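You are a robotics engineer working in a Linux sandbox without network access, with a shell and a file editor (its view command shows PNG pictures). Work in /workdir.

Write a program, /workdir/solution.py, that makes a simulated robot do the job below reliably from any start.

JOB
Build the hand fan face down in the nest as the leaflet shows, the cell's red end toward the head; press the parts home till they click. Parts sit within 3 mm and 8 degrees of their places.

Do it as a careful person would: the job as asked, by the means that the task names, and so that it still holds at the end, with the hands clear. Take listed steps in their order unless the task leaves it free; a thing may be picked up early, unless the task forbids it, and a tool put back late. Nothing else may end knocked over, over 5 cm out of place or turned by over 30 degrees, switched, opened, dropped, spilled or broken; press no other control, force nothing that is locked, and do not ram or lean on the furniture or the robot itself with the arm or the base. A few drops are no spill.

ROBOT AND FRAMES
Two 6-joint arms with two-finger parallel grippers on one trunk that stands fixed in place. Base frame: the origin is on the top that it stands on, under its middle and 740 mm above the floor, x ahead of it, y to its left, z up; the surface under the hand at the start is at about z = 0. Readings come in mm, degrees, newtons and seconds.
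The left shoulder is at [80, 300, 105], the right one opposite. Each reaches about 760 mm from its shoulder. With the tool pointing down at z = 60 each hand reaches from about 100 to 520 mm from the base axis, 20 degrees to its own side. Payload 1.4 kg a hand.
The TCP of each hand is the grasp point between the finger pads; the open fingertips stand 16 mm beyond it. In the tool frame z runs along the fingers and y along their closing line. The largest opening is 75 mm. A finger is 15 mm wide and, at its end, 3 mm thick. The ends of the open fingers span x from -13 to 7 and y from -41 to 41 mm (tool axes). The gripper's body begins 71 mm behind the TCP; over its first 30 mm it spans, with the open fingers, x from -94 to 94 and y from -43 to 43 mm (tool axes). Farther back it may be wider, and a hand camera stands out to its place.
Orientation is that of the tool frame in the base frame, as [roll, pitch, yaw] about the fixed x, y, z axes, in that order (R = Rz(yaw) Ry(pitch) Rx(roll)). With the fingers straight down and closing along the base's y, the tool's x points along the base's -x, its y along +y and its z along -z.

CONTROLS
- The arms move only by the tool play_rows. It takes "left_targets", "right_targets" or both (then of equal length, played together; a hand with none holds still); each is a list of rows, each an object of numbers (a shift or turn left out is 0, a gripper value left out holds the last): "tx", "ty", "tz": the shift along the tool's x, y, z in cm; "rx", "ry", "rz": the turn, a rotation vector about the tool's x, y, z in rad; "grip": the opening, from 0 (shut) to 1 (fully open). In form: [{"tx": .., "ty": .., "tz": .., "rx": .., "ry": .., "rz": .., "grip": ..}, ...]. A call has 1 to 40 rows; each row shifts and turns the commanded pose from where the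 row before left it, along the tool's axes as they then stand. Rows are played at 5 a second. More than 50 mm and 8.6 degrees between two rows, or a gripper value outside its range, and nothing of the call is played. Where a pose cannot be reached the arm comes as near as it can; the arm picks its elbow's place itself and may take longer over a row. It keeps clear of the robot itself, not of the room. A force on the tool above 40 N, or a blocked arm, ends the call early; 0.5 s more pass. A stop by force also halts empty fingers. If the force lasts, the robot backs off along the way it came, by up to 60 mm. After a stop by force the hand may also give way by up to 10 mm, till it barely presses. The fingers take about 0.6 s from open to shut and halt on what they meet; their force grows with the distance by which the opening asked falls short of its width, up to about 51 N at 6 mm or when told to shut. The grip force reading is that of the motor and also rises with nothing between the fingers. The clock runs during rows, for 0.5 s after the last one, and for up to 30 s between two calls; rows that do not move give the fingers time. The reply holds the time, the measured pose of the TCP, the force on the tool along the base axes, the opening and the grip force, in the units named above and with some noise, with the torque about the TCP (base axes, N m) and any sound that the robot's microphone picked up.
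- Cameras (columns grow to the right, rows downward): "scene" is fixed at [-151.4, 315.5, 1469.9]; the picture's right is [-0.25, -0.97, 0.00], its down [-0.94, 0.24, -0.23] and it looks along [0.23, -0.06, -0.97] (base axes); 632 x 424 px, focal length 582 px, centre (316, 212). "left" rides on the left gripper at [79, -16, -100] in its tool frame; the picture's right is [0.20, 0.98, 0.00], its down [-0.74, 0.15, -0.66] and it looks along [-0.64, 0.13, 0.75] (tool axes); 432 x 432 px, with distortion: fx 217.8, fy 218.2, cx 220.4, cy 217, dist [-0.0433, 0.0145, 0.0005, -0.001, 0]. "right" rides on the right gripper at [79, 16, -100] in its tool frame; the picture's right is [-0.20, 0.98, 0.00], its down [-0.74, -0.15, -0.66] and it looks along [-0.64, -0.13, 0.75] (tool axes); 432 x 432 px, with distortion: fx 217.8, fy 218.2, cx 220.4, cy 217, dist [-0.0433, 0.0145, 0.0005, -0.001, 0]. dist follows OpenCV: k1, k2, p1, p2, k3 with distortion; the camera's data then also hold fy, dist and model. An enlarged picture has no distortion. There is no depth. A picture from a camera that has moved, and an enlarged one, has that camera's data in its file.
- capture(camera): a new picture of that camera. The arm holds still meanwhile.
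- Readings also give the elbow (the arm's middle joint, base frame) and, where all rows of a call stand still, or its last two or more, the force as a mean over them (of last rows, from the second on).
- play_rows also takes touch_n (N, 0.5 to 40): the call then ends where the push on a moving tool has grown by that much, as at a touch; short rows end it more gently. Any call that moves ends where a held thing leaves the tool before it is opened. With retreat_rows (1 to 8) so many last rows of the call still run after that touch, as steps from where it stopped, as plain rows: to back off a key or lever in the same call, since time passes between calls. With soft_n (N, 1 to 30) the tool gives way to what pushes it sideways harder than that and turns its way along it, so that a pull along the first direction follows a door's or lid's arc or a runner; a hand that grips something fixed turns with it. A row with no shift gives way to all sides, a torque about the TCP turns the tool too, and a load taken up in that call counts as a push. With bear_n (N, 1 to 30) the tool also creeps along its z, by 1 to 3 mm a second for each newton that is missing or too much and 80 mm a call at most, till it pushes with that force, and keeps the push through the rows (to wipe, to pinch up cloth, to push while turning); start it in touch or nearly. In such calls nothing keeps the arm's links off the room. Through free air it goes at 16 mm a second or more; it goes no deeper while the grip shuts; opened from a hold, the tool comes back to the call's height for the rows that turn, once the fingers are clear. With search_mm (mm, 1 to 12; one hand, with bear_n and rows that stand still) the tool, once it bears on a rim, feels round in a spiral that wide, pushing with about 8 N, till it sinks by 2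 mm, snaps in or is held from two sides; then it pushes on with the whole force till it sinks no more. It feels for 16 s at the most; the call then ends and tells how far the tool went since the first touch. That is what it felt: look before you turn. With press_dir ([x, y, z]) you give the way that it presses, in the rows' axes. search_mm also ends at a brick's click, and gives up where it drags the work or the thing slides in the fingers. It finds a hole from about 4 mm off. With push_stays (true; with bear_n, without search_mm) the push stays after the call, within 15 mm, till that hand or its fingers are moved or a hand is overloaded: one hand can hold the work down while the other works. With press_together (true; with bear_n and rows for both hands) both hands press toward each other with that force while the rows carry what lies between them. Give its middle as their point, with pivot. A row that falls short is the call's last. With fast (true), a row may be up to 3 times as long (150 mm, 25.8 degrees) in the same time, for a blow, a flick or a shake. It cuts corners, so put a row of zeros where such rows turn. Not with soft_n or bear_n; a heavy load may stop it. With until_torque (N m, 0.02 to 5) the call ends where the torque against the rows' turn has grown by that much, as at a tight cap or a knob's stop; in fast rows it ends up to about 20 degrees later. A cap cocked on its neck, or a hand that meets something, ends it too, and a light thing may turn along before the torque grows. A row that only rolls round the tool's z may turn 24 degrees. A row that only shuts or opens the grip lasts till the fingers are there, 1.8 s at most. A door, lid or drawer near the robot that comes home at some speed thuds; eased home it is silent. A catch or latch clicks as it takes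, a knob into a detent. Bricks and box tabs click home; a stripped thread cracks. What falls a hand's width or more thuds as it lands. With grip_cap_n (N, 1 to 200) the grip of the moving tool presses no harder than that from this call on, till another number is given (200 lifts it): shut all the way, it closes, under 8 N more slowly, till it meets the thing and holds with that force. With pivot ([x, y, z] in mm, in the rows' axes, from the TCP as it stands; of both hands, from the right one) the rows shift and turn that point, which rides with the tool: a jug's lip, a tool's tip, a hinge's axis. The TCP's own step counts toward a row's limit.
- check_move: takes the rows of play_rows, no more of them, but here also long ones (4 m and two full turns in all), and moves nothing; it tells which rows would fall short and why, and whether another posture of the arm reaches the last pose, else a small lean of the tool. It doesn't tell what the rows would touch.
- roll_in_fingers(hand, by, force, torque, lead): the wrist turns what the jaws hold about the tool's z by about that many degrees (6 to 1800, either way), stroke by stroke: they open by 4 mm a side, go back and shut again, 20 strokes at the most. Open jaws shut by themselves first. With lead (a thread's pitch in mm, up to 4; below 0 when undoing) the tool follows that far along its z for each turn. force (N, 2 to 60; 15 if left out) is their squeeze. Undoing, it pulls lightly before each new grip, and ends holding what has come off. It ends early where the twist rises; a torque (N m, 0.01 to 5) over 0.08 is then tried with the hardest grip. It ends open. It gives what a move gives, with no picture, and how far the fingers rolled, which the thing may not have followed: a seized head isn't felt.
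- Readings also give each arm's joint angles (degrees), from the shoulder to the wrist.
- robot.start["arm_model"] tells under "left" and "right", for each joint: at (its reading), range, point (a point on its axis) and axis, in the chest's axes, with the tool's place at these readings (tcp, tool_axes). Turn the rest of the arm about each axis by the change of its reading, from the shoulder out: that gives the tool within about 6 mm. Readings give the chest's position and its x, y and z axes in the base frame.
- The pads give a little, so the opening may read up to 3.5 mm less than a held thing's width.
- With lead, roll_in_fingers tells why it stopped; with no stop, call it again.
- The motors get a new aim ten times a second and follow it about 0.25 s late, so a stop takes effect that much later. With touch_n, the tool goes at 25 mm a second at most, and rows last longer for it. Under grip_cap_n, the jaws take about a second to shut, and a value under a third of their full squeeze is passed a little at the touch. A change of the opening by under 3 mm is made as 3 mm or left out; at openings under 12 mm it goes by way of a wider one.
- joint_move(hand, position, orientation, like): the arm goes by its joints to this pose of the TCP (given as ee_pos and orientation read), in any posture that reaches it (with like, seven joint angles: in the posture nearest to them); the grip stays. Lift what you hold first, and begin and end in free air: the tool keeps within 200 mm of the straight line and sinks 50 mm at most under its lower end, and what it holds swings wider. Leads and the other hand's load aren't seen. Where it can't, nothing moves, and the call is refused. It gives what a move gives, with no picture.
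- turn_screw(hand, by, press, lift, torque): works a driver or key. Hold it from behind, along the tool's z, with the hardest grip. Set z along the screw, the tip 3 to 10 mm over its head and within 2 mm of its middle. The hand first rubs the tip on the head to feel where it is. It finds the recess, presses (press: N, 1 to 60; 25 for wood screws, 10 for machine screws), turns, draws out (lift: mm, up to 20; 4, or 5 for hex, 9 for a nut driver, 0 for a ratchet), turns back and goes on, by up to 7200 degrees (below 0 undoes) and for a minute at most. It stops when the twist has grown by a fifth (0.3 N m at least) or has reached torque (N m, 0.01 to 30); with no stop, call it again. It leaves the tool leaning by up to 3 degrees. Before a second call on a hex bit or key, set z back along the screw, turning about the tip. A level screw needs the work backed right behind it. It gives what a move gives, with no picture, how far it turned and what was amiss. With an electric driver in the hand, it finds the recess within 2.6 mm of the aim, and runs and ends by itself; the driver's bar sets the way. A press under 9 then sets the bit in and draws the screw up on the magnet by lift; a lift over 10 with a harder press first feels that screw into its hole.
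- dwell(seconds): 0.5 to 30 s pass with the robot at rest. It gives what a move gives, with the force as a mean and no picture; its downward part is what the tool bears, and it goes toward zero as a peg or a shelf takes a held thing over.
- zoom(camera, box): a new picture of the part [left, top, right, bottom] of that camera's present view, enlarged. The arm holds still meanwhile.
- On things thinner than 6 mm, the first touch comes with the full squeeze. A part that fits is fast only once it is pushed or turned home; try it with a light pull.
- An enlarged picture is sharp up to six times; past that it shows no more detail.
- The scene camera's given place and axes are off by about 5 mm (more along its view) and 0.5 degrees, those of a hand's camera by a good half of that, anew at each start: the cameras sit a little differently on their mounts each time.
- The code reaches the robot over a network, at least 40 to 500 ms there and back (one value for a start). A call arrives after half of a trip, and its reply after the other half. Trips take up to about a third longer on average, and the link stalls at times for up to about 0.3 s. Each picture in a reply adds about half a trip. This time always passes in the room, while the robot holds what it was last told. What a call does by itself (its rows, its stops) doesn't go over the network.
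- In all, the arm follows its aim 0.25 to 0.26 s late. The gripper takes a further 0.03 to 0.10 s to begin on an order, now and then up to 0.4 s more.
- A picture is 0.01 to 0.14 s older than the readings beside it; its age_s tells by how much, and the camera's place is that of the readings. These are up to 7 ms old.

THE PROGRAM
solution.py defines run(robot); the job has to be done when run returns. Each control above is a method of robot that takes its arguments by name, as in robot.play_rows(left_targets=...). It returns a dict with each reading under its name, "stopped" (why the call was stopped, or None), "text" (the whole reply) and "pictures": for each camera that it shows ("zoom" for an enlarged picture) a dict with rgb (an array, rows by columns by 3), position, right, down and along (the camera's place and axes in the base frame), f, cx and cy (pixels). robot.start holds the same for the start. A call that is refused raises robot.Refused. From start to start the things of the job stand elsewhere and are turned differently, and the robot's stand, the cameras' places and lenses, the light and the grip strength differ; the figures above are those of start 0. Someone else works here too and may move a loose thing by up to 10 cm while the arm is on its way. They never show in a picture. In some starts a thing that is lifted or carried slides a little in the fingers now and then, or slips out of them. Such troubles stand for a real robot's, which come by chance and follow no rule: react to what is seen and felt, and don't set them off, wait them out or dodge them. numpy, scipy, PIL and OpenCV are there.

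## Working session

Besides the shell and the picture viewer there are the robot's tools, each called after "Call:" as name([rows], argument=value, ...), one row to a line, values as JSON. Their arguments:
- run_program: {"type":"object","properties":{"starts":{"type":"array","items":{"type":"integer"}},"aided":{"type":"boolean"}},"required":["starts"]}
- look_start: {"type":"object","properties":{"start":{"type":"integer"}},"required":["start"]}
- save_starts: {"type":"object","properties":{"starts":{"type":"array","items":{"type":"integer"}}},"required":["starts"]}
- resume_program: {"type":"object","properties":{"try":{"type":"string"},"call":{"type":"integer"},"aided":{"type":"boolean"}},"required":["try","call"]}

Start 0 reads:
time: 0.0
left_ee_pos: [397.8, 295.6, 112.9]
left_orientation: [-179.6, -0.7, -179.9]
left_wrist_force: [0.1, 0.4, -0.2]
left_ft_torque: [-0.01, -0.01, -0.02]
left_grip_width: 75.1
left_gripper_force: 0.1
left_joint angles: [0.5, 25.2, 0.0, 76.6, 78.9, 89.6, 0.6]
left_elbow: [191.9, 299.1, 343.9]
right_ee_pos: [396.8, -295.3, 119.2]
right_orientation: [179.5, -1.9, 179.9]
right_wrist_force: [-0.2, -0.7, 0.7]
right_ft_torque: [-0.02, -0.02, 0.01]
right_grip_width: 75.1
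right_gripper_force: 0.0
right_joint angles: [0.5, 26.3, 0.0, 73.7, 81.8, 89.5, 0.6]
right_elbow: [197.0, -299.1, 342.0]
chest position: [0.0, -0.1, 104.9]
chest axes: [[1.0, 0.0, 0.0], [0.0, 1.0, 0.0], [0.0, 0.0, 1.0]]
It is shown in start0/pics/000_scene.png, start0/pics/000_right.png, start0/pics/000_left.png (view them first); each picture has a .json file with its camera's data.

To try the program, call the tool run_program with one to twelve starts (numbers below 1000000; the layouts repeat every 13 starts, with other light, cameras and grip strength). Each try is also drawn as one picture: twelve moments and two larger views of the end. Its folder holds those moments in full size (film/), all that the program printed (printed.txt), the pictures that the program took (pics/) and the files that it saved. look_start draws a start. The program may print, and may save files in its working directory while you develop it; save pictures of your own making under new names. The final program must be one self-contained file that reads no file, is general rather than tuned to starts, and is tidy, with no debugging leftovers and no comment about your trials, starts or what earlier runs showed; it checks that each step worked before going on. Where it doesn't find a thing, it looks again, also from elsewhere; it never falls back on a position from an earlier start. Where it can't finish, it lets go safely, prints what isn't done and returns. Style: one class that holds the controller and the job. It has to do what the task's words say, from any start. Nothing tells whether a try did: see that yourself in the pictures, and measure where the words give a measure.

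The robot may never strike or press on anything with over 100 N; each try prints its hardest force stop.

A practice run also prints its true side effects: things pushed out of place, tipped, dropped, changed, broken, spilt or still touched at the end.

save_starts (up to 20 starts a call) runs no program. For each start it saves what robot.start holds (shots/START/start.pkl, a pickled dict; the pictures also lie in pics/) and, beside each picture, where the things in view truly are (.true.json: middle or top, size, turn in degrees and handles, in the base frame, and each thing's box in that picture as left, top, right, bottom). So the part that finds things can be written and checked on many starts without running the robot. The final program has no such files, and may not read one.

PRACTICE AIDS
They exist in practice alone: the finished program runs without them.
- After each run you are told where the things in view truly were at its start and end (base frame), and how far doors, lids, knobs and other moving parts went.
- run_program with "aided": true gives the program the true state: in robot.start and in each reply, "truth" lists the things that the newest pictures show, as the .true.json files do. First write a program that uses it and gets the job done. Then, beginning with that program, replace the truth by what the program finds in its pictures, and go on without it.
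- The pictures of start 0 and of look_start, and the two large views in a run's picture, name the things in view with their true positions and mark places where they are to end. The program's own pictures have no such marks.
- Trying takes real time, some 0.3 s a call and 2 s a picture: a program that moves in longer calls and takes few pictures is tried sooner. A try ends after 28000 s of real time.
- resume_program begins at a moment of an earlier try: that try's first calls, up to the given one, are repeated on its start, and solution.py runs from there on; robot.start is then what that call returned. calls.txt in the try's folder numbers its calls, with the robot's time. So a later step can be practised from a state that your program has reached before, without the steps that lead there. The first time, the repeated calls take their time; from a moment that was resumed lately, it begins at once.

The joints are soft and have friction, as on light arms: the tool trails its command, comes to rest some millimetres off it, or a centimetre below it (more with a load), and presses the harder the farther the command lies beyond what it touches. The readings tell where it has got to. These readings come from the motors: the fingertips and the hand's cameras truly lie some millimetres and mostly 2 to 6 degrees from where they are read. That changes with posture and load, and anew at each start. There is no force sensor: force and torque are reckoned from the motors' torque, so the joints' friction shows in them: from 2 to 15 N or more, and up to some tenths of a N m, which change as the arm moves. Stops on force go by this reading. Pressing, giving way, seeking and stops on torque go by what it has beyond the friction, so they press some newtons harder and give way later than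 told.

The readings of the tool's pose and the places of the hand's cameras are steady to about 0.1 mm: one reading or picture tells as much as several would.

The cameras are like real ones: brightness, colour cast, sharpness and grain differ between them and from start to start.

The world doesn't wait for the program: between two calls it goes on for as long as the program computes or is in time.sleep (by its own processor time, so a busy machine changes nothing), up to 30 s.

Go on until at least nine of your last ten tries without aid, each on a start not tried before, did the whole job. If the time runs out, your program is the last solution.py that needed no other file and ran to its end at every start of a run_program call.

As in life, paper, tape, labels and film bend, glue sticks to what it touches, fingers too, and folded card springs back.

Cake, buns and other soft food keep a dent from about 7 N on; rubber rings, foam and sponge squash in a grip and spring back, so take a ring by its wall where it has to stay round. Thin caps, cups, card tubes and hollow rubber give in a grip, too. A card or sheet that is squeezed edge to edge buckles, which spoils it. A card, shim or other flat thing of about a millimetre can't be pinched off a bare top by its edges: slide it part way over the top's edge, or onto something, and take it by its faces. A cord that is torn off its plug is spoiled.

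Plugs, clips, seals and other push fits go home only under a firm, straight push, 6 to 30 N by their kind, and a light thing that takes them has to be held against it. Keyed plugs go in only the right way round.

```bash
cd /workdir; ls -laR . | head -50; for f in start0/pics/*.json; do echo $f; cat $f; echo; done; nproc; free -g; python3 -V; pip list 2>/dev/null | head -60
```

```text
.:
total 16
drwxr-xr-x  4 agent agent 4096 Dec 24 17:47 .
drwxr-xr-x 22 root  root  4096 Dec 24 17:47 ..
drwxr-xr-x  2 agent agent 4096 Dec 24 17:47 pics
drwxr-xr-x  3 agent agent 4096 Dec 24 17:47 start0

./pics:
total 8
drwxr-xr-x 2 agent agent 4096 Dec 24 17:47 .
drwxr-xr-x 4 agent agent 4096 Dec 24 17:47 ..

./start0:
total 12
drwxr-xr-x 3 agent agent 4096 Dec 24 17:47 .
drwxr-xr-x 4 agent agent 4096 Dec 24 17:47 ..
drwxr-xr-x 2 agent agent 4096 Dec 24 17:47 pics

./start0/pics:
total 912
drwxr-xr-x 2 agent agent   4096 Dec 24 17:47 .
drwxr-xr-x 3 agent agent   4096 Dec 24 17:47 ..
-rw-r--r-- 1 agent agent    271 Jan  1  1970 000_left.json
-rw-r--r-- 1 agent agent 253679 Jan  1  1970 000_left.png
-rw-r--r-- 1 agent agent    275 Jan  1  1970 000_right.json
-rw-r--r-- 1 agent agent 219846 Jan  1  1970 000_right.png
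-rw-r--r-- 1 agent agent    198 Jan  1  1970 000_scene.json
-rw-r--r-- 1 agent agent 435337 Jan  1  1970 000_scene.png
start0/pics/000_left.json
{"position": [321.2, 280.2, 213.7], "right": [-0.2069, 0.9783, -0.0045], "down": [0.746, 0.1607, 0.6463], "along": [0.633, 0.1304, -0.763], "f": 217.8, "cx": 220.4, "cy": 217.0, "fy": 218.2, "dist": [-0.0433, 0.0145, 0.0005, -0.001, 0], "model": "radial", "age_s": 0.026}
start0/pics/000_right.json
{"position": [321.2, -280.4, 223.5], "right": [0.2034, 0.9791, 0.0005], "down": [0.7599, -0.1582, 0.6305], "along": [0.6174, -0.1279, -0.7762], "f": 217.8, "cx": 220.4, "cy": 217.0, "fy": 218.2, "dist": [-0.0433, 0.0145, 0.0005, -0.001, 0], "model": "radial", "age_s": 0.029}
start0/pics/000_scene.json
{"position": [-151.4, 315.5, 1469.9], "right": [-0.2506, -0.9681, 0.0], "down": [-0.9415, 0.2438, -0.2328], "along": [0.2253, -0.0583, -0.9725], "f": 582.5, "cx": 316.0, "cy": 212.0, "age_s": 0.037}
2
               total        used        free      shared  buff/cache   available
Mem:               3           0           3           0           0           3
Swap:              0           0           0
Python 3.13.15
```

View /workdir/start0/pics/000_scene.png

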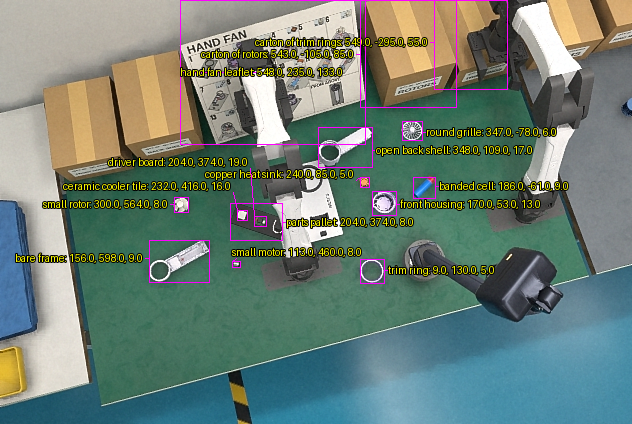

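View /workdir/start0/pics/000_right.png

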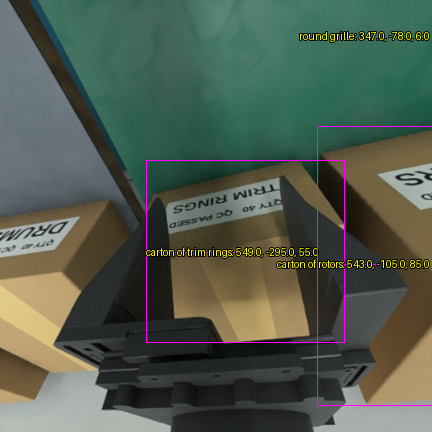

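View /workdir/start0/pics/000_left.png

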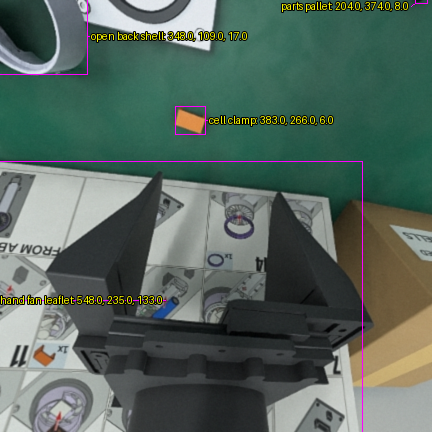

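Call:
save_starts(starts=[0,1,2,3,4,5,6,7,8,9,10,11,12])

```text
shots/0: start.pkl, pics/000_scene.true.json, pics/000_right.true.json, pics/000_left.true.json
shots/1: start.pkl, pics/000_scene.true.json, pics/000_right.true.json, pics/000_left.true.json
shots/2: start.pkl, pics/000_scene.true.json, pics/000_right.true.json, pics/000_left.true.json
shots/3: start.pkl, pics/000_scene.true.json, pics/000_right.true.json, pics/000_left.true.json
shots/4: start.pkl, pics/000_scene.true.json, pics/000_right.true.json, pics/000_left.true.json
shots/5: start.pkl, pics/000_scene.true.json, pics/000_right.true.json, pics/000_left.true.json
shots/6: start.pkl, pics/000_scene.true.json, pics/000_right.true.json, pics/000_left.true.json
shots/7: start.pkl, pics/000_scene.true.json, pics/000_right.true.json, pics/000_left.true.json
shots/8: start.pkl, pics/000_scene.true.json, pics/000_right.true.json, pics/000_left.true.json
shots/9: start.pkl, pics/000_scene.true.json, pics/000_right.true.json, pics/000_left.true.json
shots/10: start.pkl, pics/000_scene.true.json, pics/000_right.true.json, pics/000_left.true.json
shots/11: start.pkl, pics/000_scene.true.json, pics/000_right.true.json, pics/000_left.true.json
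shots/12: start.pkl, pics/000_scene.true.json, pics/000_right.true.json, pics/000_left.true.json
```

Call:
look_start(start=1)

```text
time: 0.0
left_ee_pos: [397.2, 294.5, 112.8]
left_orientation: [-179.4, -0.9, -180.0]
left_wrist_force: [-0.1, 0.0, -0.7]
left_ft_torque: [0.03, 0.0, -0.01]
left_grip_width: 75.0
left_gripper_force: 0.0
left_joint angles: [0.6, 25.3, 0.0, 76.5, 79.1, 89.4, 0.6]
left_elbow: [193.0, 299.1, 344.0]
right_ee_pos: [396.7, -295.0, 119.1]
right_orientation: [179.6, -2.0, 179.8]
right_wrist_force: [0.5, -0.1, -1.3]
right_ft_torque: [-0.02, -0.01, 0.01]
right_grip_width: 75.0
right_gripper_force: 0.1
right_joint angles: [0.5, 26.4, 0.0, 73.7, 81.9, 89.6, 0.7]
right_elbow: [196.9, -299.1, 342.2]
chest position: [-0.0, -0.1, 104.9]
chest axes: [[1.0, 0.0, 0.0], [0.0, 1.0, 0.0], [0.0, 0.0, 1.0]]
pictures: runs/002_start1/pics/000_scene.png, runs/002_start1/pics/000_right.png, runs/002_start1/pics/000_left.png
```

```bash
cd /workdir; ls -R shots/0 runs; cat shots/0/pics/000_scene.true.json; echo; cat shots/0/pics/000_left.true.json; python3 -c "
import pickle
s=pickle.load(open('shots/0/start.pkl','rb'))
for k,v in s.items():
    if k=='pictures':
        for c,p in v.items(): print(c,{a:(b if a!='rgb' else b.shape) for a,b in p.items()})
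    else: print(k,repr(v))
"; python3 -c "
import cv2,scipy,numpy,PIL; print(cv2.__version__,scipy.__version__,numpy.__version__,PIL.__version__)
import pkgutil; print([m.name for m in pkgutil.iter_modules() if 'site-packages' in str(m.module_finder)])"
```

```text
runs:
002_start1

runs/002_start1:
pics

runs/002_start1/pics:
000_left.json
000_left.png
000_right.json
000_right.png
000_scene.json
000_scene.png

shots/0:
pics
start.pkl

shots/0/pics:
000_left.json
000_left.png
000_left.true.json
000_right.json
000_right.png
000_right.true.json
000_scene.json
000_scene.png
000_scene.true.json
{"time_s": 0.0, "things": [{"name": "front housing", "centre": [170.0, 53.0, 13.0], "size": [59.0, 59.0, 26.0], "yaw": 150.0, "tilt": 0, "foot_top_z": [0.0, 26.0], "box": [372, 191, 396, 215]}, {"name": "ceramic cooler tile", "centre": [232.0, 416.0, 16.0], "size": [20.0, 20.0, 4.0], "yaw": -123.0, "tilt": 0, "foot_top_z": [14.0, 18.0], "box": [237, 210, 247, 220]}, {"name": "round grille", "centre": [347.0, -78.0, 6.0], "size": [54.0, 54.0, 13.0], "yaw": -148.0, "tilt": 0, "foot_top_z": [0.0, 13.0], "box": [402, 121, 422, 140]}, {"name": "copper heat sink", "centre": [240.0, 85.0, 5.0], "size": [20.0, 20.0, 9.0], "yaw": -90.0, "tilt": 0, "foot_top_z": [0.0, 9.0], "box": [360, 177, 369, 187]}, {"name": "small motor", "centre": [113.0, 460.0, 8.0], "size": [15.0, 15.0, 21.0], "yaw": 155.0, "tilt": 90, "foot_top_z": [0.0, 15.0], "box": [232, 261, 240, 267]}, {"name": "small rotor", "centre": [300.0, 564.0, 8.0], "size": [39.0, 39.0, 17.0], "yaw": 158.0, "tilt": 0, "foot_top_z": [0.0, 17.0], "box": [174, 197, 188, 212]}, {"name": "bare frame", "centre": [156.0, 598.0, 9.0], "size": [54.0, 157.0, 17.0], "yaw": 15.0, "tilt": 0, "foot_top_z": [0.0, 17.0], "box": [149, 240, 209, 282]}, {"name":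 "driver board", "centre": [204.0, 374.0, 19.0], "size": [26.0, 22.0, 10.0], "yaw": -123.0, "tilt": 0, "foot_top_z": [14.0, 24.0], "box": [254, 216, 266, 226]}, {"name": "banded cell", "centre": [186.0, -61.0, 9.0], "size": [18.0, 65.0, 18.0], "yaw": -150.0, "tilt": 0, "foot_top_z": [0.0, 18.0], "box": [413, 177, 435, 198]}, {"name": "cell clamp", "centre": [383.0, 266.0, 6.0], "size": [25.0, 14.0, 12.0], "yaw": -99.0, "tilt": 0, "foot_top_z": [0.0, 12.0]}, {"name": "open back shell", "centre": [348.0, 109.0, 17.0], "size": [62.0, 160.0, 45.0], "yaw": 19.0, "tilt": 6, "foot_top_z": [-14.0, 49.0], "box": [318, 127, 372, 167]}, {"name": "trim ring", "centre": [9.0, 130.0, 5.0], "size": [59.0, 59.0, 11.0], "yaw": -63.0, "tilt": 0, "foot_top_z": [0.0, 11.0], "box": [360, 259, 384, 283]}, {"name": "hand fan leaflet", "centre": [548.0, 235.0, 133.0], "size": [420.0, 193.0, 265.0], "yaw": -87.0, "tilt": 0, "foot_top_z": [0.0, 265.0], "box": [180, 0, 365, 144]}, {"name": "carton of trim rings", "centre": [549.0, -295.0, 55.0], "size": [170.0, 220.0, 110.0], "yaw": -88.0, "tilt": 0, "foot_top_z": [0.0, 110.0], "box": [434, 0, 507, 89]}, {"name": "parts pallet", "centre": [204.0, 374.0, 8.0], "size": [150.0, 56.0, 16.0], "yaw": -123.0, "tilt": 0, "foot_top_z": [0.0, 16.0], "box": [230, 203, 282, 240]}, {"name": "carton of rotors", "centre": [543.0, -105.0, 85.0], "size": [170.0, 220.0, 170.0], "yaw": -89.0, "tilt": 0, "foot_top_z": [0.0, 170.0], "box": [360, 0, 456, 107]}]}
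{"time_s": 0.0, "things": [{"name": "front housing", "centre": [170.0, 53.0, 13.0], "size": [59.0, 59.0, 26.0], "yaw": 150.0, "tilt": 0, "foot_top_z": [0.0, 26.0]}, {"name": "ceramic cooler tile", "centre": [232.0, 416.0, 16.0], "size": [20.0, 20.0, 4.0], "yaw": -123.0, "tilt": 0, "foot_top_z": [14.0, 18.0]}, {"name": "round grille", "centre": [347.0, -78.0, 6.0], "size": [54.0, 54.0, 13.0], "yaw": -148.0, "tilt": 0, "foot_top_z": [0.0, 13.0]}, {"name": "copper heat sink", "centre": [240.0, 85.0, 5.0], "size": [20.0, 20.0, 9.0], "yaw": -90.0, "tilt": 0, "foot_top_z": [0.0, 9.0]}, {"name": "small motor", "centre": [113.0, 460.0, 8.0], "size": [15.0, 15.0, 21.0], "yaw": 155.0, "tilt": 90, "foot_top_z": [0.0, 15.0]}, {"name": "small rotor", "centre": [300.0, 564.0, 8.0], "size": [39.0, 39.0, 17.0], "yaw": 158.0, "tilt": 0, "foot_top_z": [0.0, 17.0]}, {"name": "bare frame", "centre": [156.0, 598.0, 9.0], "size": [54.0, 157.0, 17.0], "yaw": 15.0, "tilt": 0, "foot_top_z": [0.0, 17.0]}, {"name": "driver board", "centre": [204.0, 374.0, 19.0], "size": [26.0, 22.0, 10.0], "yaw": -123.0, "tilt": 0, "foot_top_z": [14.0, 24.0]}, {"name": "banded cell", "centre": [186.0, -61.0, 9.0], "size": [18.0, 65.0, 18.0], "yaw": -150.0, "tilt": 0, "foot_top_z": [0.0, 18.0]}, {"name": "cell clamp", "centre": [383.0, 266.0, 6.0], "size": [25.0, 14.0, 12.0], "yaw": -99.0, "tilt": 0, "foot_top_z": [0.0, 12.0], "box": [175, 106, 205, 134]}, {"name": "open back shell", "centre": [348.0, 109.0, 17.0], "size": [62.0, 160.0, 45.0], "yaw": 19.0, "tilt": 6, "foot_top_z": [-14.0, 49.0], "box": [-2, -5, 87, 74]}, {"name": "trim ring", "centre": [9.0, 130.0, 5.0], "size": [59.0, 59.0, 11.0], "yaw": -63.0, "tilt": 0, "foot_top_z": [0.0, 11.0]}, {"name": "hand fan leaflet", "centre": [548.0, 235.0, 133.0], "size":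 [420.0, 193.0, 265.0], "yaw": -87.0, "tilt": 0, "foot_top_z": [0.0, 265.0], "box": [-2, 161, 362, 440]}, {"name": "carton of trim rings", "centre": [549.0, -295.0, 55.0], "size": [170.0, 220.0, 110.0], "yaw": -88.0, "tilt": 0, "foot_top_z": [0.0, 110.0]}, {"name": "parts pallet", "centre": [204.0, 374.0, 8.0], "size": [150.0, 56.0, 16.0], "yaw": -123.0, "tilt": 0, "foot_top_z": [0.0, 16.0], "box": [415, -4, 427, 3]}, {"name": "carton of rotors", "centre": [543.0, -105.0, 85.0], "size": [170.0, 220.0, 170.0], "yaw": -89.0, "tilt": 0, "foot_top_z": [0.0, 170.0]}]}stopped None
text 'time: 0.0\nleft_ee_pos: [397.8, 295.6, 112.9]\nleft_orientation: [-179.6, -0.7, -179.9]\nleft_wrist_force: [0.1, 0.4, -0.2]\nleft_ft_torque: [-0.01, -0.01, -0.02]\nleft_grip_width: 75.1\nleft_gripper_force: 0.1\nleft_joint angles: [0.5, 25.2, 0.0, 76.6, 78.9, 89.6, 0.6]\nleft_elbow: [191.9, 299.1, 343.9]\nright_ee_pos: [396.8, -295.3, 119.2]\nright_orientation: [179.5, -1.9, 179.9]\nright_wrist_force: [-0.2, -0.7, 0.7]\nright_ft_torque: [-0.02, -0.02, 0.01]\nright_grip_width: 75.1\nright_gripper_force: 0.0\nright_joint angles: [0.5, 26.3, 0.0, 73.7, 81.8, 89.5, 0.6]\nright_elbow: [197.0, -299.1, 342.0]\nchest position: [0.0, -0.1, 104.9]\nchest axes: [[1.0, 0.0, 0.0], [0.0, 1.0, 0.0], [0.0, 0.0, 1.0]]'
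time 0.0
left_ee_pos [397.8, 295.6, 112.9]
left_orientation [-179.6, -0.7, -179.9]
left_wrist_force [0.1, 0.4, -0.2]
left_ft_torque [-0.01, -0.01, -0.02]
left_grip_width 75.1
left_gripper_force 0.1
left_joint angles [0.5, 25.2, 0.0, 76.6, 78.9, 89.6, 0.6]
left_elbow [191.9, 299.1, 343.9]
right_ee_pos [396.8, -295.3, 119.2]
right_orientation [179.5, -1.9, 179.9]
right_wrist_force [-0.2, -0.7, 0.7]
right_ft_torque [-0.02, -0.02, 0.01]
right_grip_width 75.1
right_gripper_force 0.0
right_joint angles [0.5, 26.3, 0.0, 73.7, 81.8, 89.5, 0.6]
right_elbow [197.0, -299.1, 342.0]
chest position [0.0, -0.1, 104.9]
chest axes [[1.0, 0.0, 0.0], [0.0, 1.0, 0.0], [0.0, 0.0, 1.0]]
scene {'position': array([-151.4,  315.5, 1469.9]), 'right': array([-0.2506, -0.9681,  0.    ]), 'down': array([-0.9415,  0.2438, -0.2328]), 'along': array([ 0.2253, -0.0583, -0.9725]), 'f': 582.5, 'cx': 316.0, 'cy': 212.0, 'age_s': 0.037, 'rgb': (424, 632, 3)}
right {'position': array([ 321.2, -280.4,  223.5]), 'right': array([2.034e-01, 9.791e-01, 5.000e-04]), 'down': array([ 0.7599, -0.1582,  0.6305]), 'along': array([ 0.6174, -0.1279, -0.7762]), 'f': 217.8, 'cx': 220.4, 'cy': 217.0, 'fy': 218.2, 'dist': array([-0.0433,  0.0145,  0.0005, -0.001 ,  0.    ]), 'model': 'radial', 'age_s': 0.029, 'rgb': (432, 432, 3)}
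left {'position': array([321.2, 280.2, 213.7]), 'right': array([-0.2069,  0.9783, -0.0045]), 'down': array([0.746 , 0.1607, 0.6463]), 'along': array([ 0.633 ,  0.1304, -0.763 ]), 'f': 217.8, 'cx': 220.4, 'cy': 217.0, 'fy': 218.2, 'dist': array([-0.0433,  0.0145,  0.0005, -0.001 ,  0.    ]), 'model': 'radial', 'age_s': 0.026, 'rgb': (432, 432, 3)}
arm_model {'left': {'at': [0.48, 25.21, 0.0, 76.57, 78.92, 89.62, 0.61], 'range': [[-148.0, 173.0], [-88.0, 118.0], [0.0, 0.0], [2.0, 175.0], [-88.0, 88.0], [2.0, 178.0], [-118.0, 118.0]], 'point': [[60.0, 300.0, -40.9], [80.0, 299.8, 0.0], [80.0, 299.8, 0.0], [192.4, 298.9, 238.9], [444.5, 296.8, 247.6], [483.1, 296.5, 173.1], [443.2, 296.6, 138.3]], 'axis': [[0.0, 0.0, -1.0], [0.0084, 1.0, 0.0], [0.0, 0.0, 0.0], [0.0084, 1.0, 0.0], [0.0084, 1.0, 0.0], [0.9999, -0.0084, -0.0123], [0.0123, 0.0065, 0.9999]], 'slides': [False, False, False, False, False, False, False], 'tcp': [397.6, 295.6, 7.9], 'tool_axes': [[-0.9999, -0.0023, 0.0123], [-0.0024, 1.0, -0.0065], [-0.0123, -0.0065, -0.9999]]}, 'right': {'at': [0.48, 26.34, 0.0, 73.75, 81.81, 89.53, 0.6], 'range': [[-148.0, 173.0], [-88.0, 118.0], [0.0, 0.0], [2.0, 175.0], [-88.0, 88.0], [2.0, 178.0], [-118.0, 118.0]], 'point': [[60.0, -300.0, -40.9], [80.0, -299.8, 0.0], [80.0, -299.8, 0.0], [197.1, -298.8, 236.6], [448.8, -296.7, 252.8], [485.9, -296.4, 177.5], [445.2, -296.5, 143.5]], 'axis': [[0.0, 0.0, 1.0], [-0.0084, 1.0, 0.0], [0.0, 0.0, 0.0], [-0.0084, 1.0, 0.0], [-0.0084, 1.0, 0.0], [-0.9994, -0.0084, 0.0332], [-0.0332, 0.0079, -0.9994]], 'slides': [False, False, False, False, False, False, False], 'tcp': [396.9, -295.4, 14.1], 'tool_axes': [[-0.9994, 0.0021, 0.0332], [0.0024, 1.0, 0.0079], [-0.0332, 0.0079, -0.9994]]}}
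4.12.0 1.16.1 2.3.5 12.3.0
['OpenGL', 'PIL', 'absl', 'etils', 'fsspec', 'glfw', 'importlib_resources', 'mujoco', 'numpy', 'scipy', 'typing_extensions', 'zipp']
```

View /workdir/runs/002_start1/pics/000_scene.png

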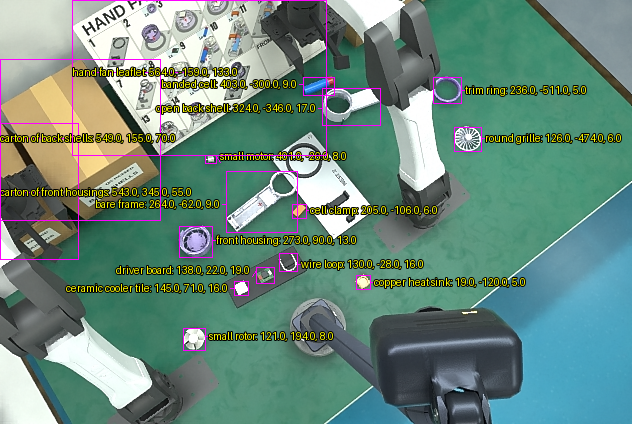

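```bash
cd /workdir; mkdir -p tmp; cat > tmp/ov.py <<'E'
import pickle,json,numpy as np,cv2
from PIL import Image
ims=[]
for s in range(13):
    st=pickle.load(open(f'shots/{s}/start.pkl','rb'))
    p=st['pictures']['scene']
    ims.append(p['rgb'])
    print(s,p['position'],p['along'],p['f'], st['left_ee_pos'],st['right_ee_pos'])
    th={}
    for c in('scene','left','right'):
        for t in json.load(open(f'shots/{s}/pics/000_{c}.true.json'))['things']: th[t['name']]=t
    for n,t in sorted(th.items()): print('    ',n,t['centre'],t['yaw'],t['tilt'],t['size'] if 'cart' in n or s==0 or 'leaf' in n else '')
for k in range(0,13,6):
    l=ims[k:k+6]
    while len(l)<6:l.append(np.zeros_like(ims[0]))
    Image.fromarray(np.vstack([np.hstack(l[0:2]),np.hstack(l[2:4]),np.hstack(l[4:6])])).save(f'tmp/ov{k}.png')
E
python3 tmp/ov.py
```

```text
0 [-151.4  315.5 1469.9] [ 0.2253 -0.0583 -0.9725] 582.5 [397.8, 295.6, 112.9] [396.8, -295.3, 119.2]
     banded cell [186.0, -61.0, 9.0] -150.0 0 [18.0, 65.0, 18.0]
     bare frame [156.0, 598.0, 9.0] 15.0 0 [54.0, 157.0, 17.0]
     carton of rotors [543.0, -105.0, 85.0] -89.0 0 [170.0, 220.0, 170.0]
     carton of trim rings [549.0, -295.0, 55.0] -88.0 0 [170.0, 220.0, 110.0]
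     cell clamp [383.0, 266.0, 6.0] -99.0 0 [25.0, 14.0, 12.0]
     ceramic cooler tile [232.0, 416.0, 16.0] -123.0 0 [20.0, 20.0, 4.0]
     copper heat sink [240.0, 85.0, 5.0] -90.0 0 [20.0, 20.0, 9.0]
     driver board [204.0, 374.0, 19.0] -123.0 0 [26.0, 22.0, 10.0]
     front housing [170.0, 53.0, 13.0] 150.0 0 [59.0, 59.0, 26.0]
     hand fan leaflet [548.0, 235.0, 133.0] -87.0 0 [420.0, 193.0, 265.0]
     open back shell [348.0, 109.0, 17.0] 19.0 6 [62.0, 160.0, 45.0]
     parts pallet [204.0, 374.0, 8.0] -123.0 0 [150.0, 56.0, 16.0]
     round grille [347.0, -78.0, 6.0] -148.0 0 [54.0, 54.0, 13.0]
     small motor [113.0, 460.0, 8.0] 155.0 90 [15.0, 15.0, 21.0]
     small rotor [300.0, 564.0, 8.0] 158.0 0 [39.0, 39.0, 17.0]
     trim ring [9.0, 130.0, 5.0] -63.0 0 [59.0, 59.0, 11.0]
1 [ -92.5   61.9 1101.6] [ 0.2457 -0.1801 -0.9525] 582.5 [397.2, 294.5, 112.8] [396.7, -295.0, 119.1]
     banded cell [403.0, -300.0, 9.0] 166.0 0 
     bare frame [264.0, -62.0, 9.0] -177.0 0 
     carton of back shells [549.0, 155.0, 70.0] -91.0 0 [170.0, 220.0, 140.0]
     carton of front housings [543.0, 345.0, 55.0] -92.0 0 [170.0, 220.0, 110.0]
     cell clamp [205.0, -106.0, 6.0] 104.0 0 
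     ceramic cooler tile [145.0, 71.0, 16.0] -98.0 0 
     copper heat sink [19.0, -120.0, 5.0] -89.0 0 
     driver board [138.0, 22.0, 19.0] -98.0 0 
     front housing [273.0, 90.0, 13.0] 67.0 0 
     hand fan leaflet [564.0, -159.0, 133.0] -90.0 0 [420.0, 193.0, 265.0]
     open back shell [324.0, -346.0, 17.0] -13.0 6 
     round grille [126.0, -474.0, 6.0] -7.0 0 
     small motor [401.0, -26.0, 8.0] 152.0 90 
     small rotor [121.0, 194.0, 8.0] -113.0 0 
     trim ring [236.0, -511.0, 5.0] 38.0 0 
     wire loop [130.0, -28.0, 16.0] -98.0 0 
2 [-317.8 -357.5  853.7] [ 0.445   0.5582 -0.7003] 582.5 [392.5, 295.3, 115.3] [397.7, -295.4, 121.6]
     banded cell [128.0, 80.0, 9.0] 13.0 0 
     bare frame [132.0, 525.0, 9.0] 148.0 0 
     carton of trim rings [599.0, -345.0, 55.0] -88.0 0 [170.0, 220.0, 110.0]
     cell clamp [212.0, -17.0, 6.0] 92.0 0 
     ceramic cooler tile [225.0, 390.0, 16.0] -108.0 0 
     copper heat sink [318.0, 485.0, 5.0] 26.0 0 
     driver board [210.0, 342.0, 19.0] -108.0 0 
     front housing [341.0, 389.0, 13.0] 106.0 0 
     hand fan leaflet [521.0, 188.0, 133.0] -91.0 0 [420.0, 193.0, 265.0]
     open back shell [352.0, 11.0, 17.0] 5.0 6 
     parts pallet [210.0, 342.0, 8.0] -108.0 0 
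     round grille [252.0, 92.0, 6.0] -128.0 0 
     small motor [343.0, 288.0, 8.0] 60.0 90 
     small rotor [380.0, 551.0, 8.0] -149.0 0 
     trim ring [352.0, -136.0, 5.0] 7.0 0 
     wire loop [194.0, 295.0, 16.0] -108.0 0 
3 [-226.1  371.6  833.3] [ 0.4138 -0.4909 -0.7667] 569.9 [396.1, 295.1, 114.1] [399.3, -295.0, 119.2]
     banded cell [380.0, -218.0, 9.0] -144.0 0 
     bare frame [365.0, 14.0, 9.0] 13.0 0 
     carton of back shells [549.0, 155.0, 70.0] -91.0 0 [170.0, 220.0, 140.0]
     carton of front housings [543.0, 345.0, 55.0] -92.0 0 [170.0, 220.0, 110.0]
     cell clamp [237.0, -306.0, 6.0] -132.0 0 
     ceramic cooler tile [159.0, 25.0, 16.0] -97.0 0 
     copper heat sink [221.0, 91.0, 5.0] 69.0 0 
     driver board [153.0, -25.0, 19.0] -97.0 0 
     front housing [244.0, 163.0, 13.0] -133.0 0 
     hand fan leaflet [550.0, -183.0, 133.0] -86.0 0 [420.0, 193.0, 265.0]
     open back shell [363.0, -361.0, 17.0] -2.0 6 
     round grille [261.0, -462.0, 6.0] -124.0 0 
     small motor [30.0, 94.0, 8.0] 12.0 90 
     small rotor [94.0, 150.0, 8.0] -131.0 0 
     trim ring [122.0, -544.0, 5.0] 36.0 0 
     wire loop [146.0, -75.0, 16.0] -97.0 0 
4 [ -47.3 -146.4 1019.3] [ 0.2388  0.3006 -0.9234] 521.6 [396.4, 295.1, 116.7] [398.3, -295.9, 122.8]
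     banded cell [353.0, -254.0, 9.0] 88.0 0 
     bare frame [169.0, 447.0, 9.0] 87.0 0 
     carton of back shells [599.0, 405.0, 70.0] -91.0 0 [170.0, 220.0, 140.0]
     carton of rotors [593.0, -255.0, 85.0] -89.0 0 [170.0, 220.0, 170.0]
     cell clamp [406.0, -132.0, 6.0] -76.0 0 
     ceramic cooler tile [287.0, 256.0, 16.0] -111.0 0 
     copper heat sink [362.0, 254.0, 5.0] 164.0 0 
     driver board [269.0, 209.0, 19.0] -111.0 0 
     front housing [407.0, 360.0, 13.0] -135.0 0 
     open back shell [385.0, -4.0, 17.0] -26.0 6 
     parts pallet [269.0, 209.0, 8.0] -111.0 0 
     round grille [244.0, -67.0, 6.0] 102.0 0 
     small motor [183.0, 139.0, 8.0] -59.0 90 
     small rotor [375.0, 161.0, 8.0] -95.0 0 
     trim ring [84.0, -76.0, 5.0] 68.0 0 
     wire loop [251.0, 163.0, 16.0] -111.0 0 
5 [ -40.3 -111.1 1141.7] [ 0.3094  0.2139 -0.9265] 502.5 [396.6, 294.6, 114.9] [398.6, -294.9, 120.9]
     banded cell [249.0, 261.0, 9.0] 0.0 0 
     bare frame [407.0, 482.0, 9.0] 159.0 0 
     carton of trim rings [599.0, -345.0, 55.0] -88.0 0 [170.0, 220.0, 110.0]
     cell clamp [35.0, 129.0, 6.0] 171.0 0 
     ceramic cooler tile [292.0, 454.0, 16.0] -105.0 0 
     copper heat sink [375.0, 290.0, 5.0] -134.0 0 
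     driver board [280.0, 406.0, 19.0] -105.0 0 
     front housing [280.0, 80.0, 13.0] -155.0 0 
     hand fan leaflet [604.0, 160.0, 133.0] -91.0 0 [420.0, 193.0, 265.0]
     open back shell [425.0, -9.0, 17.0] 7.0 6 
     parts pallet [280.0, 406.0, 8.0] -105.0 0 
     round grille [188.0, 36.0, 6.0] -30.0 0 
     small motor [396.0, 190.0, 8.0] 122.0 90 
     small rotor [316.0, 284.0, 8.0] -62.0 0 
     trim ring [118.0, -157.0, 5.0] 151.0 0 
     wire loop [266.0, 358.0, 16.0] -105.0 0 
6 [-256.9 1079.9  925.2] [ 0.3157 -0.6974 -0.6434] 582.5 [396.3, 295.2, 115.8] [397.3, -295.4, 122.2]
     bare frame [237.0, 26.0, 9.0] -159.0 0 
     carton of back shells [599.0, 505.0, 70.0] -91.0 0 [170.0, 220.0, 140.0]
     carton of rotors [593.0, -155.0, 85.0] -89.0 0 [170.0, 220.0, 170.0]
     carton of trim rings [599.0, -345.0, 55.0] -88.0 0 [170.0, 220.0, 110.0]
     cell clamp [119.0, -80.0, 6.0] -72.0 0 
     ceramic cooler tile [292.0, 411.0, 16.0] -106.0 0 
     copper heat sink [397.0, 285.0, 5.0] 141.0 0 
     driver board [278.0, 363.0, 19.0] -106.0 0 
     front housing [52.0, 450.0, 13.0] 28.0 0 
     hand fan leaflet [586.0, 170.0, 133.0] -86.0 0 [420.0, 193.0, 265.0]
     open back shell [400.0, 26.0, 17.0] 9.0 6 
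     parts pallet [278.0, 363.0, 8.0] -106.0 0 
     round grille [96.0, 81.0, 6.0] -5.0 0 
     small rotor [192.0, 500.0, 8.0] -48.0 0 
     trim ring [253.0, -127.0, 5.0] -68.0 0 
     wire loop [263.0, 315.0, 16.0] -106.0 0 
7 [-360.1 -614.2 1015.8] [ 0.5112  0.5317 -0.6752] 582.5 [397.0, 295.9, 114.1] [398.2, -295.1, 120.7]
     banded cell [25.0, 151.0, 9.0] -158.0 0 
     bare frame [362.0, 401.0, 9.0] 118.0 0 
     carton of back shells [599.0, 505.0, 70.0] -91.0 0 [170.0, 220.0, 140.0]
     carton of rotors [593.0, -155.0, 85.0] -89.0 0 [170.0, 220.0, 170.0]
     carton of trim rings [599.0, -345.0, 55.0] -88.0 0 [170.0, 220.0, 110.0]
     cell clamp [229.0, -147.0, 6.0] 178.0 0 
     copper heat sink [307.0, 85.0, 5.0] -11.0 0 
     driver board [202.0, 393.0, 19.0] -74.0 0 
     front housing [421.0, 240.0, 13.0] -33.0 0 
     hand fan leaflet [587.0, 169.0, 133.0] -92.0 0 [420.0, 193.0, 265.0]
     open back shell [392.0, 49.0, 17.0] 12.0 6 
     parts pallet [202.0, 393.0, 8.0] -74.0 0 
     round grille [195.0, 95.0, 6.0] -89.0 0 
     small motor [84.0, 151.0, 8.0] 99.0 90 
     trim ring [277.0, -28.0, 5.0] 143.0 0 
     wire loop [215.0, 345.0, 16.0] -74.0 0 
8 [ -45.3 -166.3 1040.3] [ 0.2828  0.3668 -0.8863] 526.1 [396.1, 294.8, 117.4] [399.6, -295.0, 123.5]
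     bare frame [357.0, 277.0, 9.0] -161.0 1 
     carton of back shells [599.0, 505.0, 70.0] -91.0 0 [170.0, 220.0, 140.0]
     carton of rotors [593.0, -155.0, 85.0] -89.0 0 [170.0, 220.0, 170.0]
     carton of trim rings [599.0, -345.0, 55.0] -88.0 0 [170.0, 220.0, 110.0]
     cell clamp [155.0, 180.0, 6.0] 83.0 0 
     ceramic cooler tile [245.0, 384.0, 16.0] -100.0 0 
     copper heat sink [421.0, 420.0, 5.0] -37.0 0 
     driver board [237.0, 335.0, 19.0] -100.0 0 
     front housing [97.0, 91.0, 13.0] -4.0 0 
     hand fan leaflet [573.0, 178.0, 133.0] -90.0 0 [420.0, 193.0, 265.0]
     open back shell [296.0, 45.0, 17.0] -25.0 6 
     parts pallet [237.0, 335.0, 8.0] -100.0 0 
     round grille [255.0, -115.0, 6.0] 69.0 0 
     small motor [368.0, 389.0, 8.0] -45.0 90 
     trim ring [345.0, -123.0, 5.0] -17.0 0 
     wire loop [227.0, 286.0, 16.0] -100.0 0 
9 [-134.7  -35.7 1078.2] [ 0.3474  0.1921 -0.9178] 582.5 [396.0, 294.9, 117.5] [398.9, -295.7, 123.4]
     banded cell [113.0, -36.0, 9.0] -126.0 0 
     bare frame [139.0, 141.0, 9.0] -91.0 1 
     carton of rotors [593.0, -155.0, 85.0] -89.0 0 [170.0, 220.0, 170.0]
     carton of trim rings [599.0, -345.0, 55.0] -88.0 0 [170.0, 220.0, 110.0]
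     cell clamp [124.0, 58.0, 6.0] -143.0 0 
     copper heat sink [407.0, 182.0, 5.0] -95.0 0 
     driver board [225.0, 336.0, 19.0] -86.0 0 
     front housing [352.0, 278.0, 13.0] 117.0 0 
     hand fan leaflet [588.0, 160.0, 133.0] -90.0 0 [420.0, 193.0, 265.0]
     open back shell [412.0, 51.0, 17.0] 3.0 6 
     parts pallet [225.0, 336.0, 8.0] -86.0 0 
     round grille [221.0, 40.0, 6.0] 19.0 0 
     small motor [219.0, 499.0, 8.0] 65.0 90 
     small rotor [408.0, 501.0, 8.0] -34.0 0 
     trim ring [210.0, -102.0, 5.0] 141.0 0 
     wire loop [228.0, 286.0, 16.0] -86.0 0 
10 [ -32.5 -146.2 1075.3] [ 0.1973  0.3573 -0.9129] 455.2 [395.0, 294.9, 119.3] [398.7, -295.4, 121.8]
     banded cell [446.0, 93.0, 9.0] 20.0 0 
     bare frame [327.0, 497.0, 9.0] 142.0 0 
     carton of rotors [593.0, -155.0, 85.0] -89.0 0 [170.0, 220.0, 170.0]
     carton of trim rings [599.0, -345.0, 55.0] -88.0 0 [170.0, 220.0, 110.0]
     cell clamp [270.0, 64.0, 6.0] -24.0 0 
     ceramic cooler tile [233.0, 354.0, 16.0] -102.0 0 
     copper heat sink [367.0, 259.0, 5.0] 162.0 0 
     driver board [222.0, 305.0, 19.0] -102.0 0 
     front housing [118.0, 449.0, 13.0] 109.0 0 
     hand fan leaflet [592.0, 180.0, 133.0] -87.0 0 [420.0, 193.0, 265.0]
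     open back shell [350.0, 8.0, 17.0] -13.0 6 
     parts pallet [222.0, 305.0, 8.0] -102.0 0 
     round grille [103.0, -86.0, 6.0] -134.0 0 
     small rotor [138.0, 228.0, 8.0] -99.0 0 
     trim ring [300.0, -186.0, 5.0] 157.0 0 
     wire loop [210.0, 257.0, 16.0] -102.0 0 
11 [-219.5 -460.6  744.4] [ 0.4552  0.612  -0.6467] 582.5 [396.0, 295.6, 114.7] [398.4, -295.4, 120.9]
     banded cell [332.0, 264.0, 9.0] 24.0 0 
     bare frame [382.0, 417.0, 9.0] 7.0 0 
     carton of rotors [593.0, -155.0, 85.0] -89.0 0 [170.0, 220.0, 170.0]
     carton of trim rings [599.0, -345.0, 55.0] -88.0 0 [170.0, 220.0, 110.0]
     cell clamp [211.0, -151.0, 6.0] -110.0 0 
     copper heat sink [246.0, 263.0, 5.0] -56.0 0 
     driver board [187.0, 377.0, 19.0] -88.0 0 
     front housing [439.0, 216.0, 13.0] -7.0 0 
     hand fan leaflet [604.0, 189.0, 133.0] -87.0 0 [420.0, 193.0, 265.0]
     open back shell [389.0, 43.0, 17.0] -13.0 6 
     parts pallet [187.0, 377.0, 8.0] -88.0 0 
     round grille [135.0, 9.0, 6.0] -172.0 0 
     small motor [120.0, 234.0, 8.0] -175.0 90 
     small rotor [280.0, 344.0, 8.0] 137.0 0 
     trim ring [139.0, 114.0, 5.0] -117.0 0 
     wire loop [188.0, 327.0, 16.0] -88.0 0 
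12 [ -32.5 -457.9  806.7] [ 0.3417  0.6272 -0.6999] 504.7 [397.0, 295.2, 114.9] [398.6, -295.1, 121.2]
     banded cell [281.0, 75.0, 9.0] 115.0 0 
     bare frame [318.0, 348.0, 9.0] 164.0 0 
     carton of rotors [593.0, -155.0, 85.0] -89.0 0 [170.0, 220.0, 170.0]
     carton of trim rings [599.0, -345.0, 55.0] -88.0 0 [170.0, 220.0, 110.0]
     cell clamp [397.0, 204.0, 6.0] 77.0 0 
     ceramic cooler tile [175.0, 423.0, 16.0] -71.0 0 
     copper heat sink [430.0, 269.0, 5.0] -170.0 0 
     driver board [191.0, 376.0, 19.0] -71.0 0 
     front housing [267.0, 520.0, 13.0] -61.0 0 
     hand fan leaflet [581.0, 179.0, 133.0] -83.0 0 [420.0, 193.0, 265.0]
     open back shell [391.0, 53.0, 17.0] 7.0 6 
     parts pallet [191.0, 376.0, 8.0] -71.0 0 
     round grille [187.0, 65.0, 6.0] -134.0 0 
     small motor [89.0, 179.0, 8.0] 52.0 90 
     small rotor [164.0, 248.0, 8.0] -164.0 0 
     wire loop [206.0, 328.0, 16.0] -71.0 0 
```

View /workdir/tmp/ov0.png

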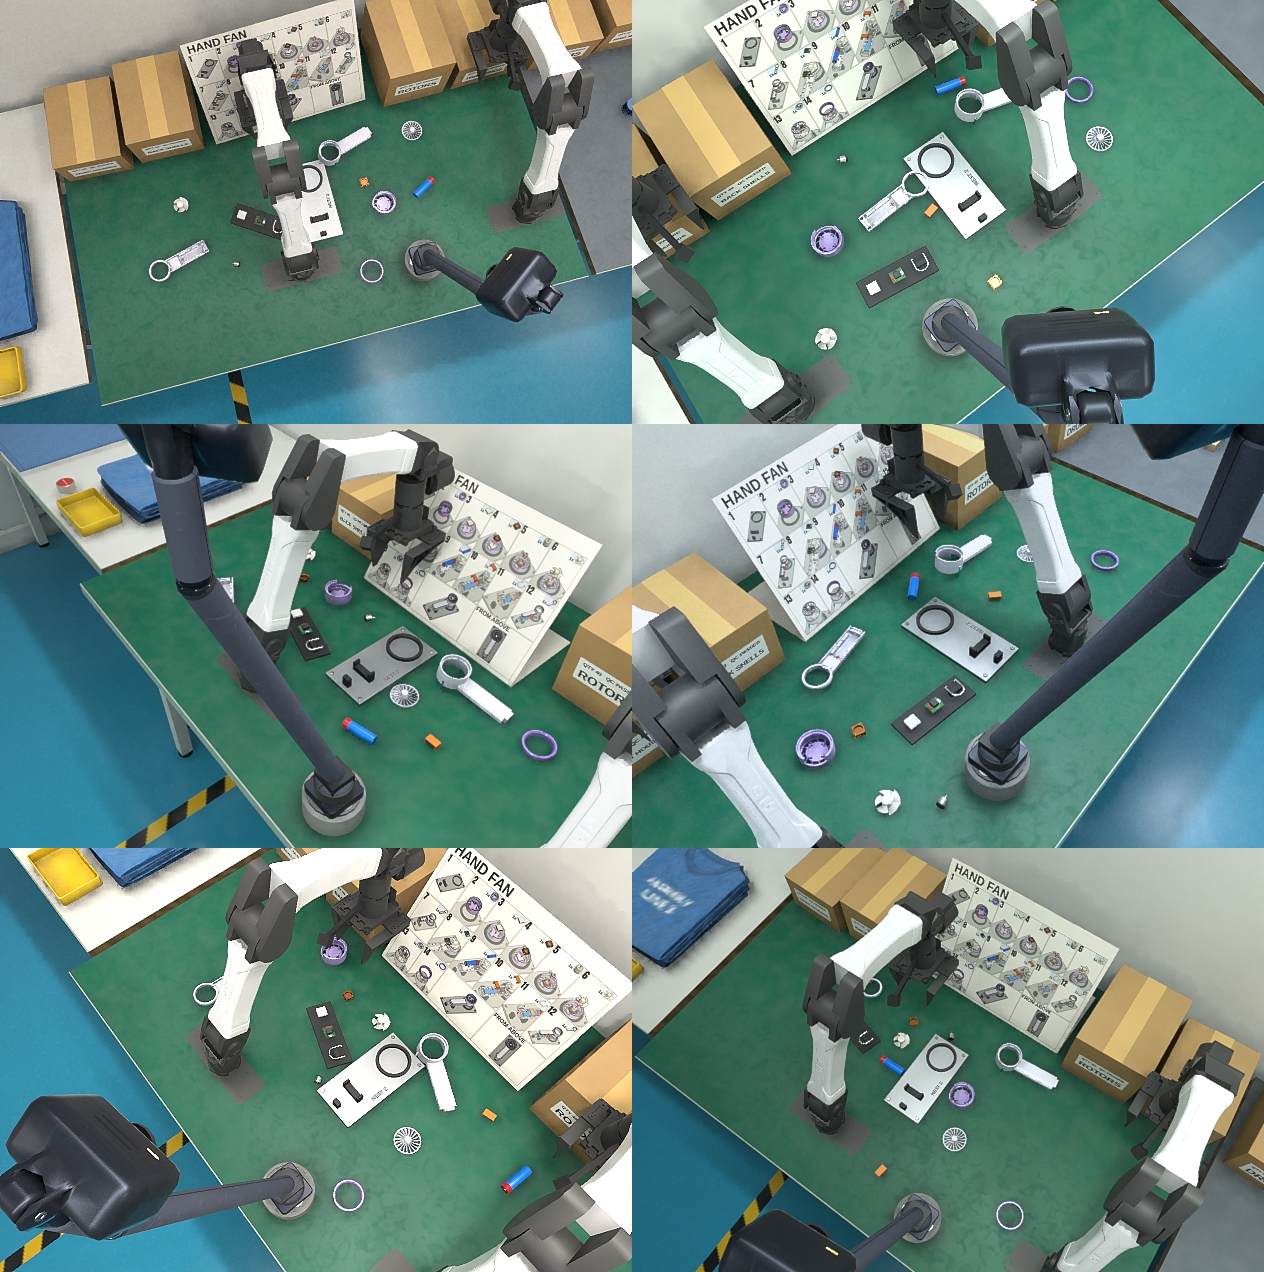

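View /workdir/tmp/ov6.png

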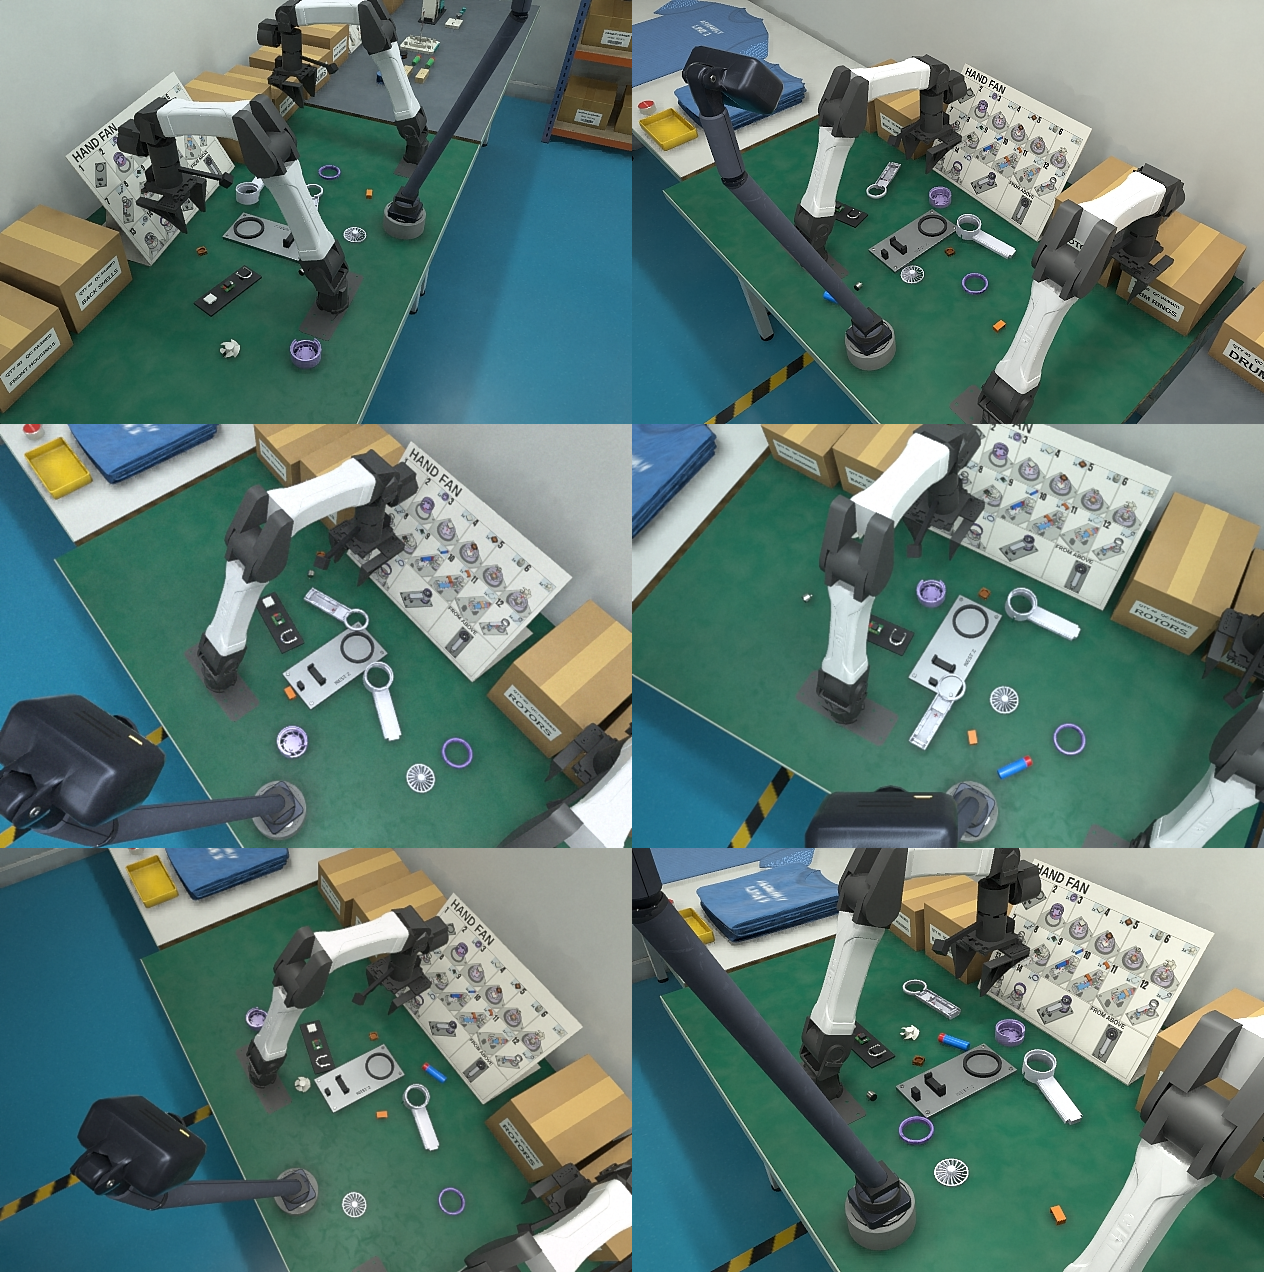

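```bash
cd /workdir; cat > solution.py <<'E'
import numpy as np, json
from PIL import Image
def run(robot):
    r=robot.joint_move(hand='left',position=[250,520,250],orientation=[180,0,-130])
    print(r['text'])
    r=robot.joint_move(hand='right',position=[250,-520,250],orientation=[180,0,130])
    print(r['text'])
    r=robot.capture(camera='scene')
    print(r['text']); print(r.keys())
    p=r['pictures']['scene']
    def proj(X):
        d=np.array(X)-p['position']; z=d@p['along']
        return p['cx']+p['f']*(d@p['right'])/z, p['cy']+p['f']*(d@p['down'])/z
    T={t['name']:t for t in r['truth']} if isinstance(r['truth'],list) else r['truth']
    print(T)
    b=T['hand fan leaflet']['box']
    w=(b[2]-b[0]);h=b[3]-b[1]
    z=robot.zoom(camera='scene',box=b); print(z['text']); print({k:v for k,v in z['pictures']['zoom'].items() if k!='rgb'}, z['pictures']['zoom']['rgb'].shape)
    for i in range(3):
        for j in range(3):
            x=b[0]+w*(i+.5)/3;y=b[1]+h*(j+.5)/3
            z=robot.zoom(camera='scene',box=[int(x-52),max(0,int(y-35)),int(x+53),int(y+35)])
E
```

```text
(no output)
```

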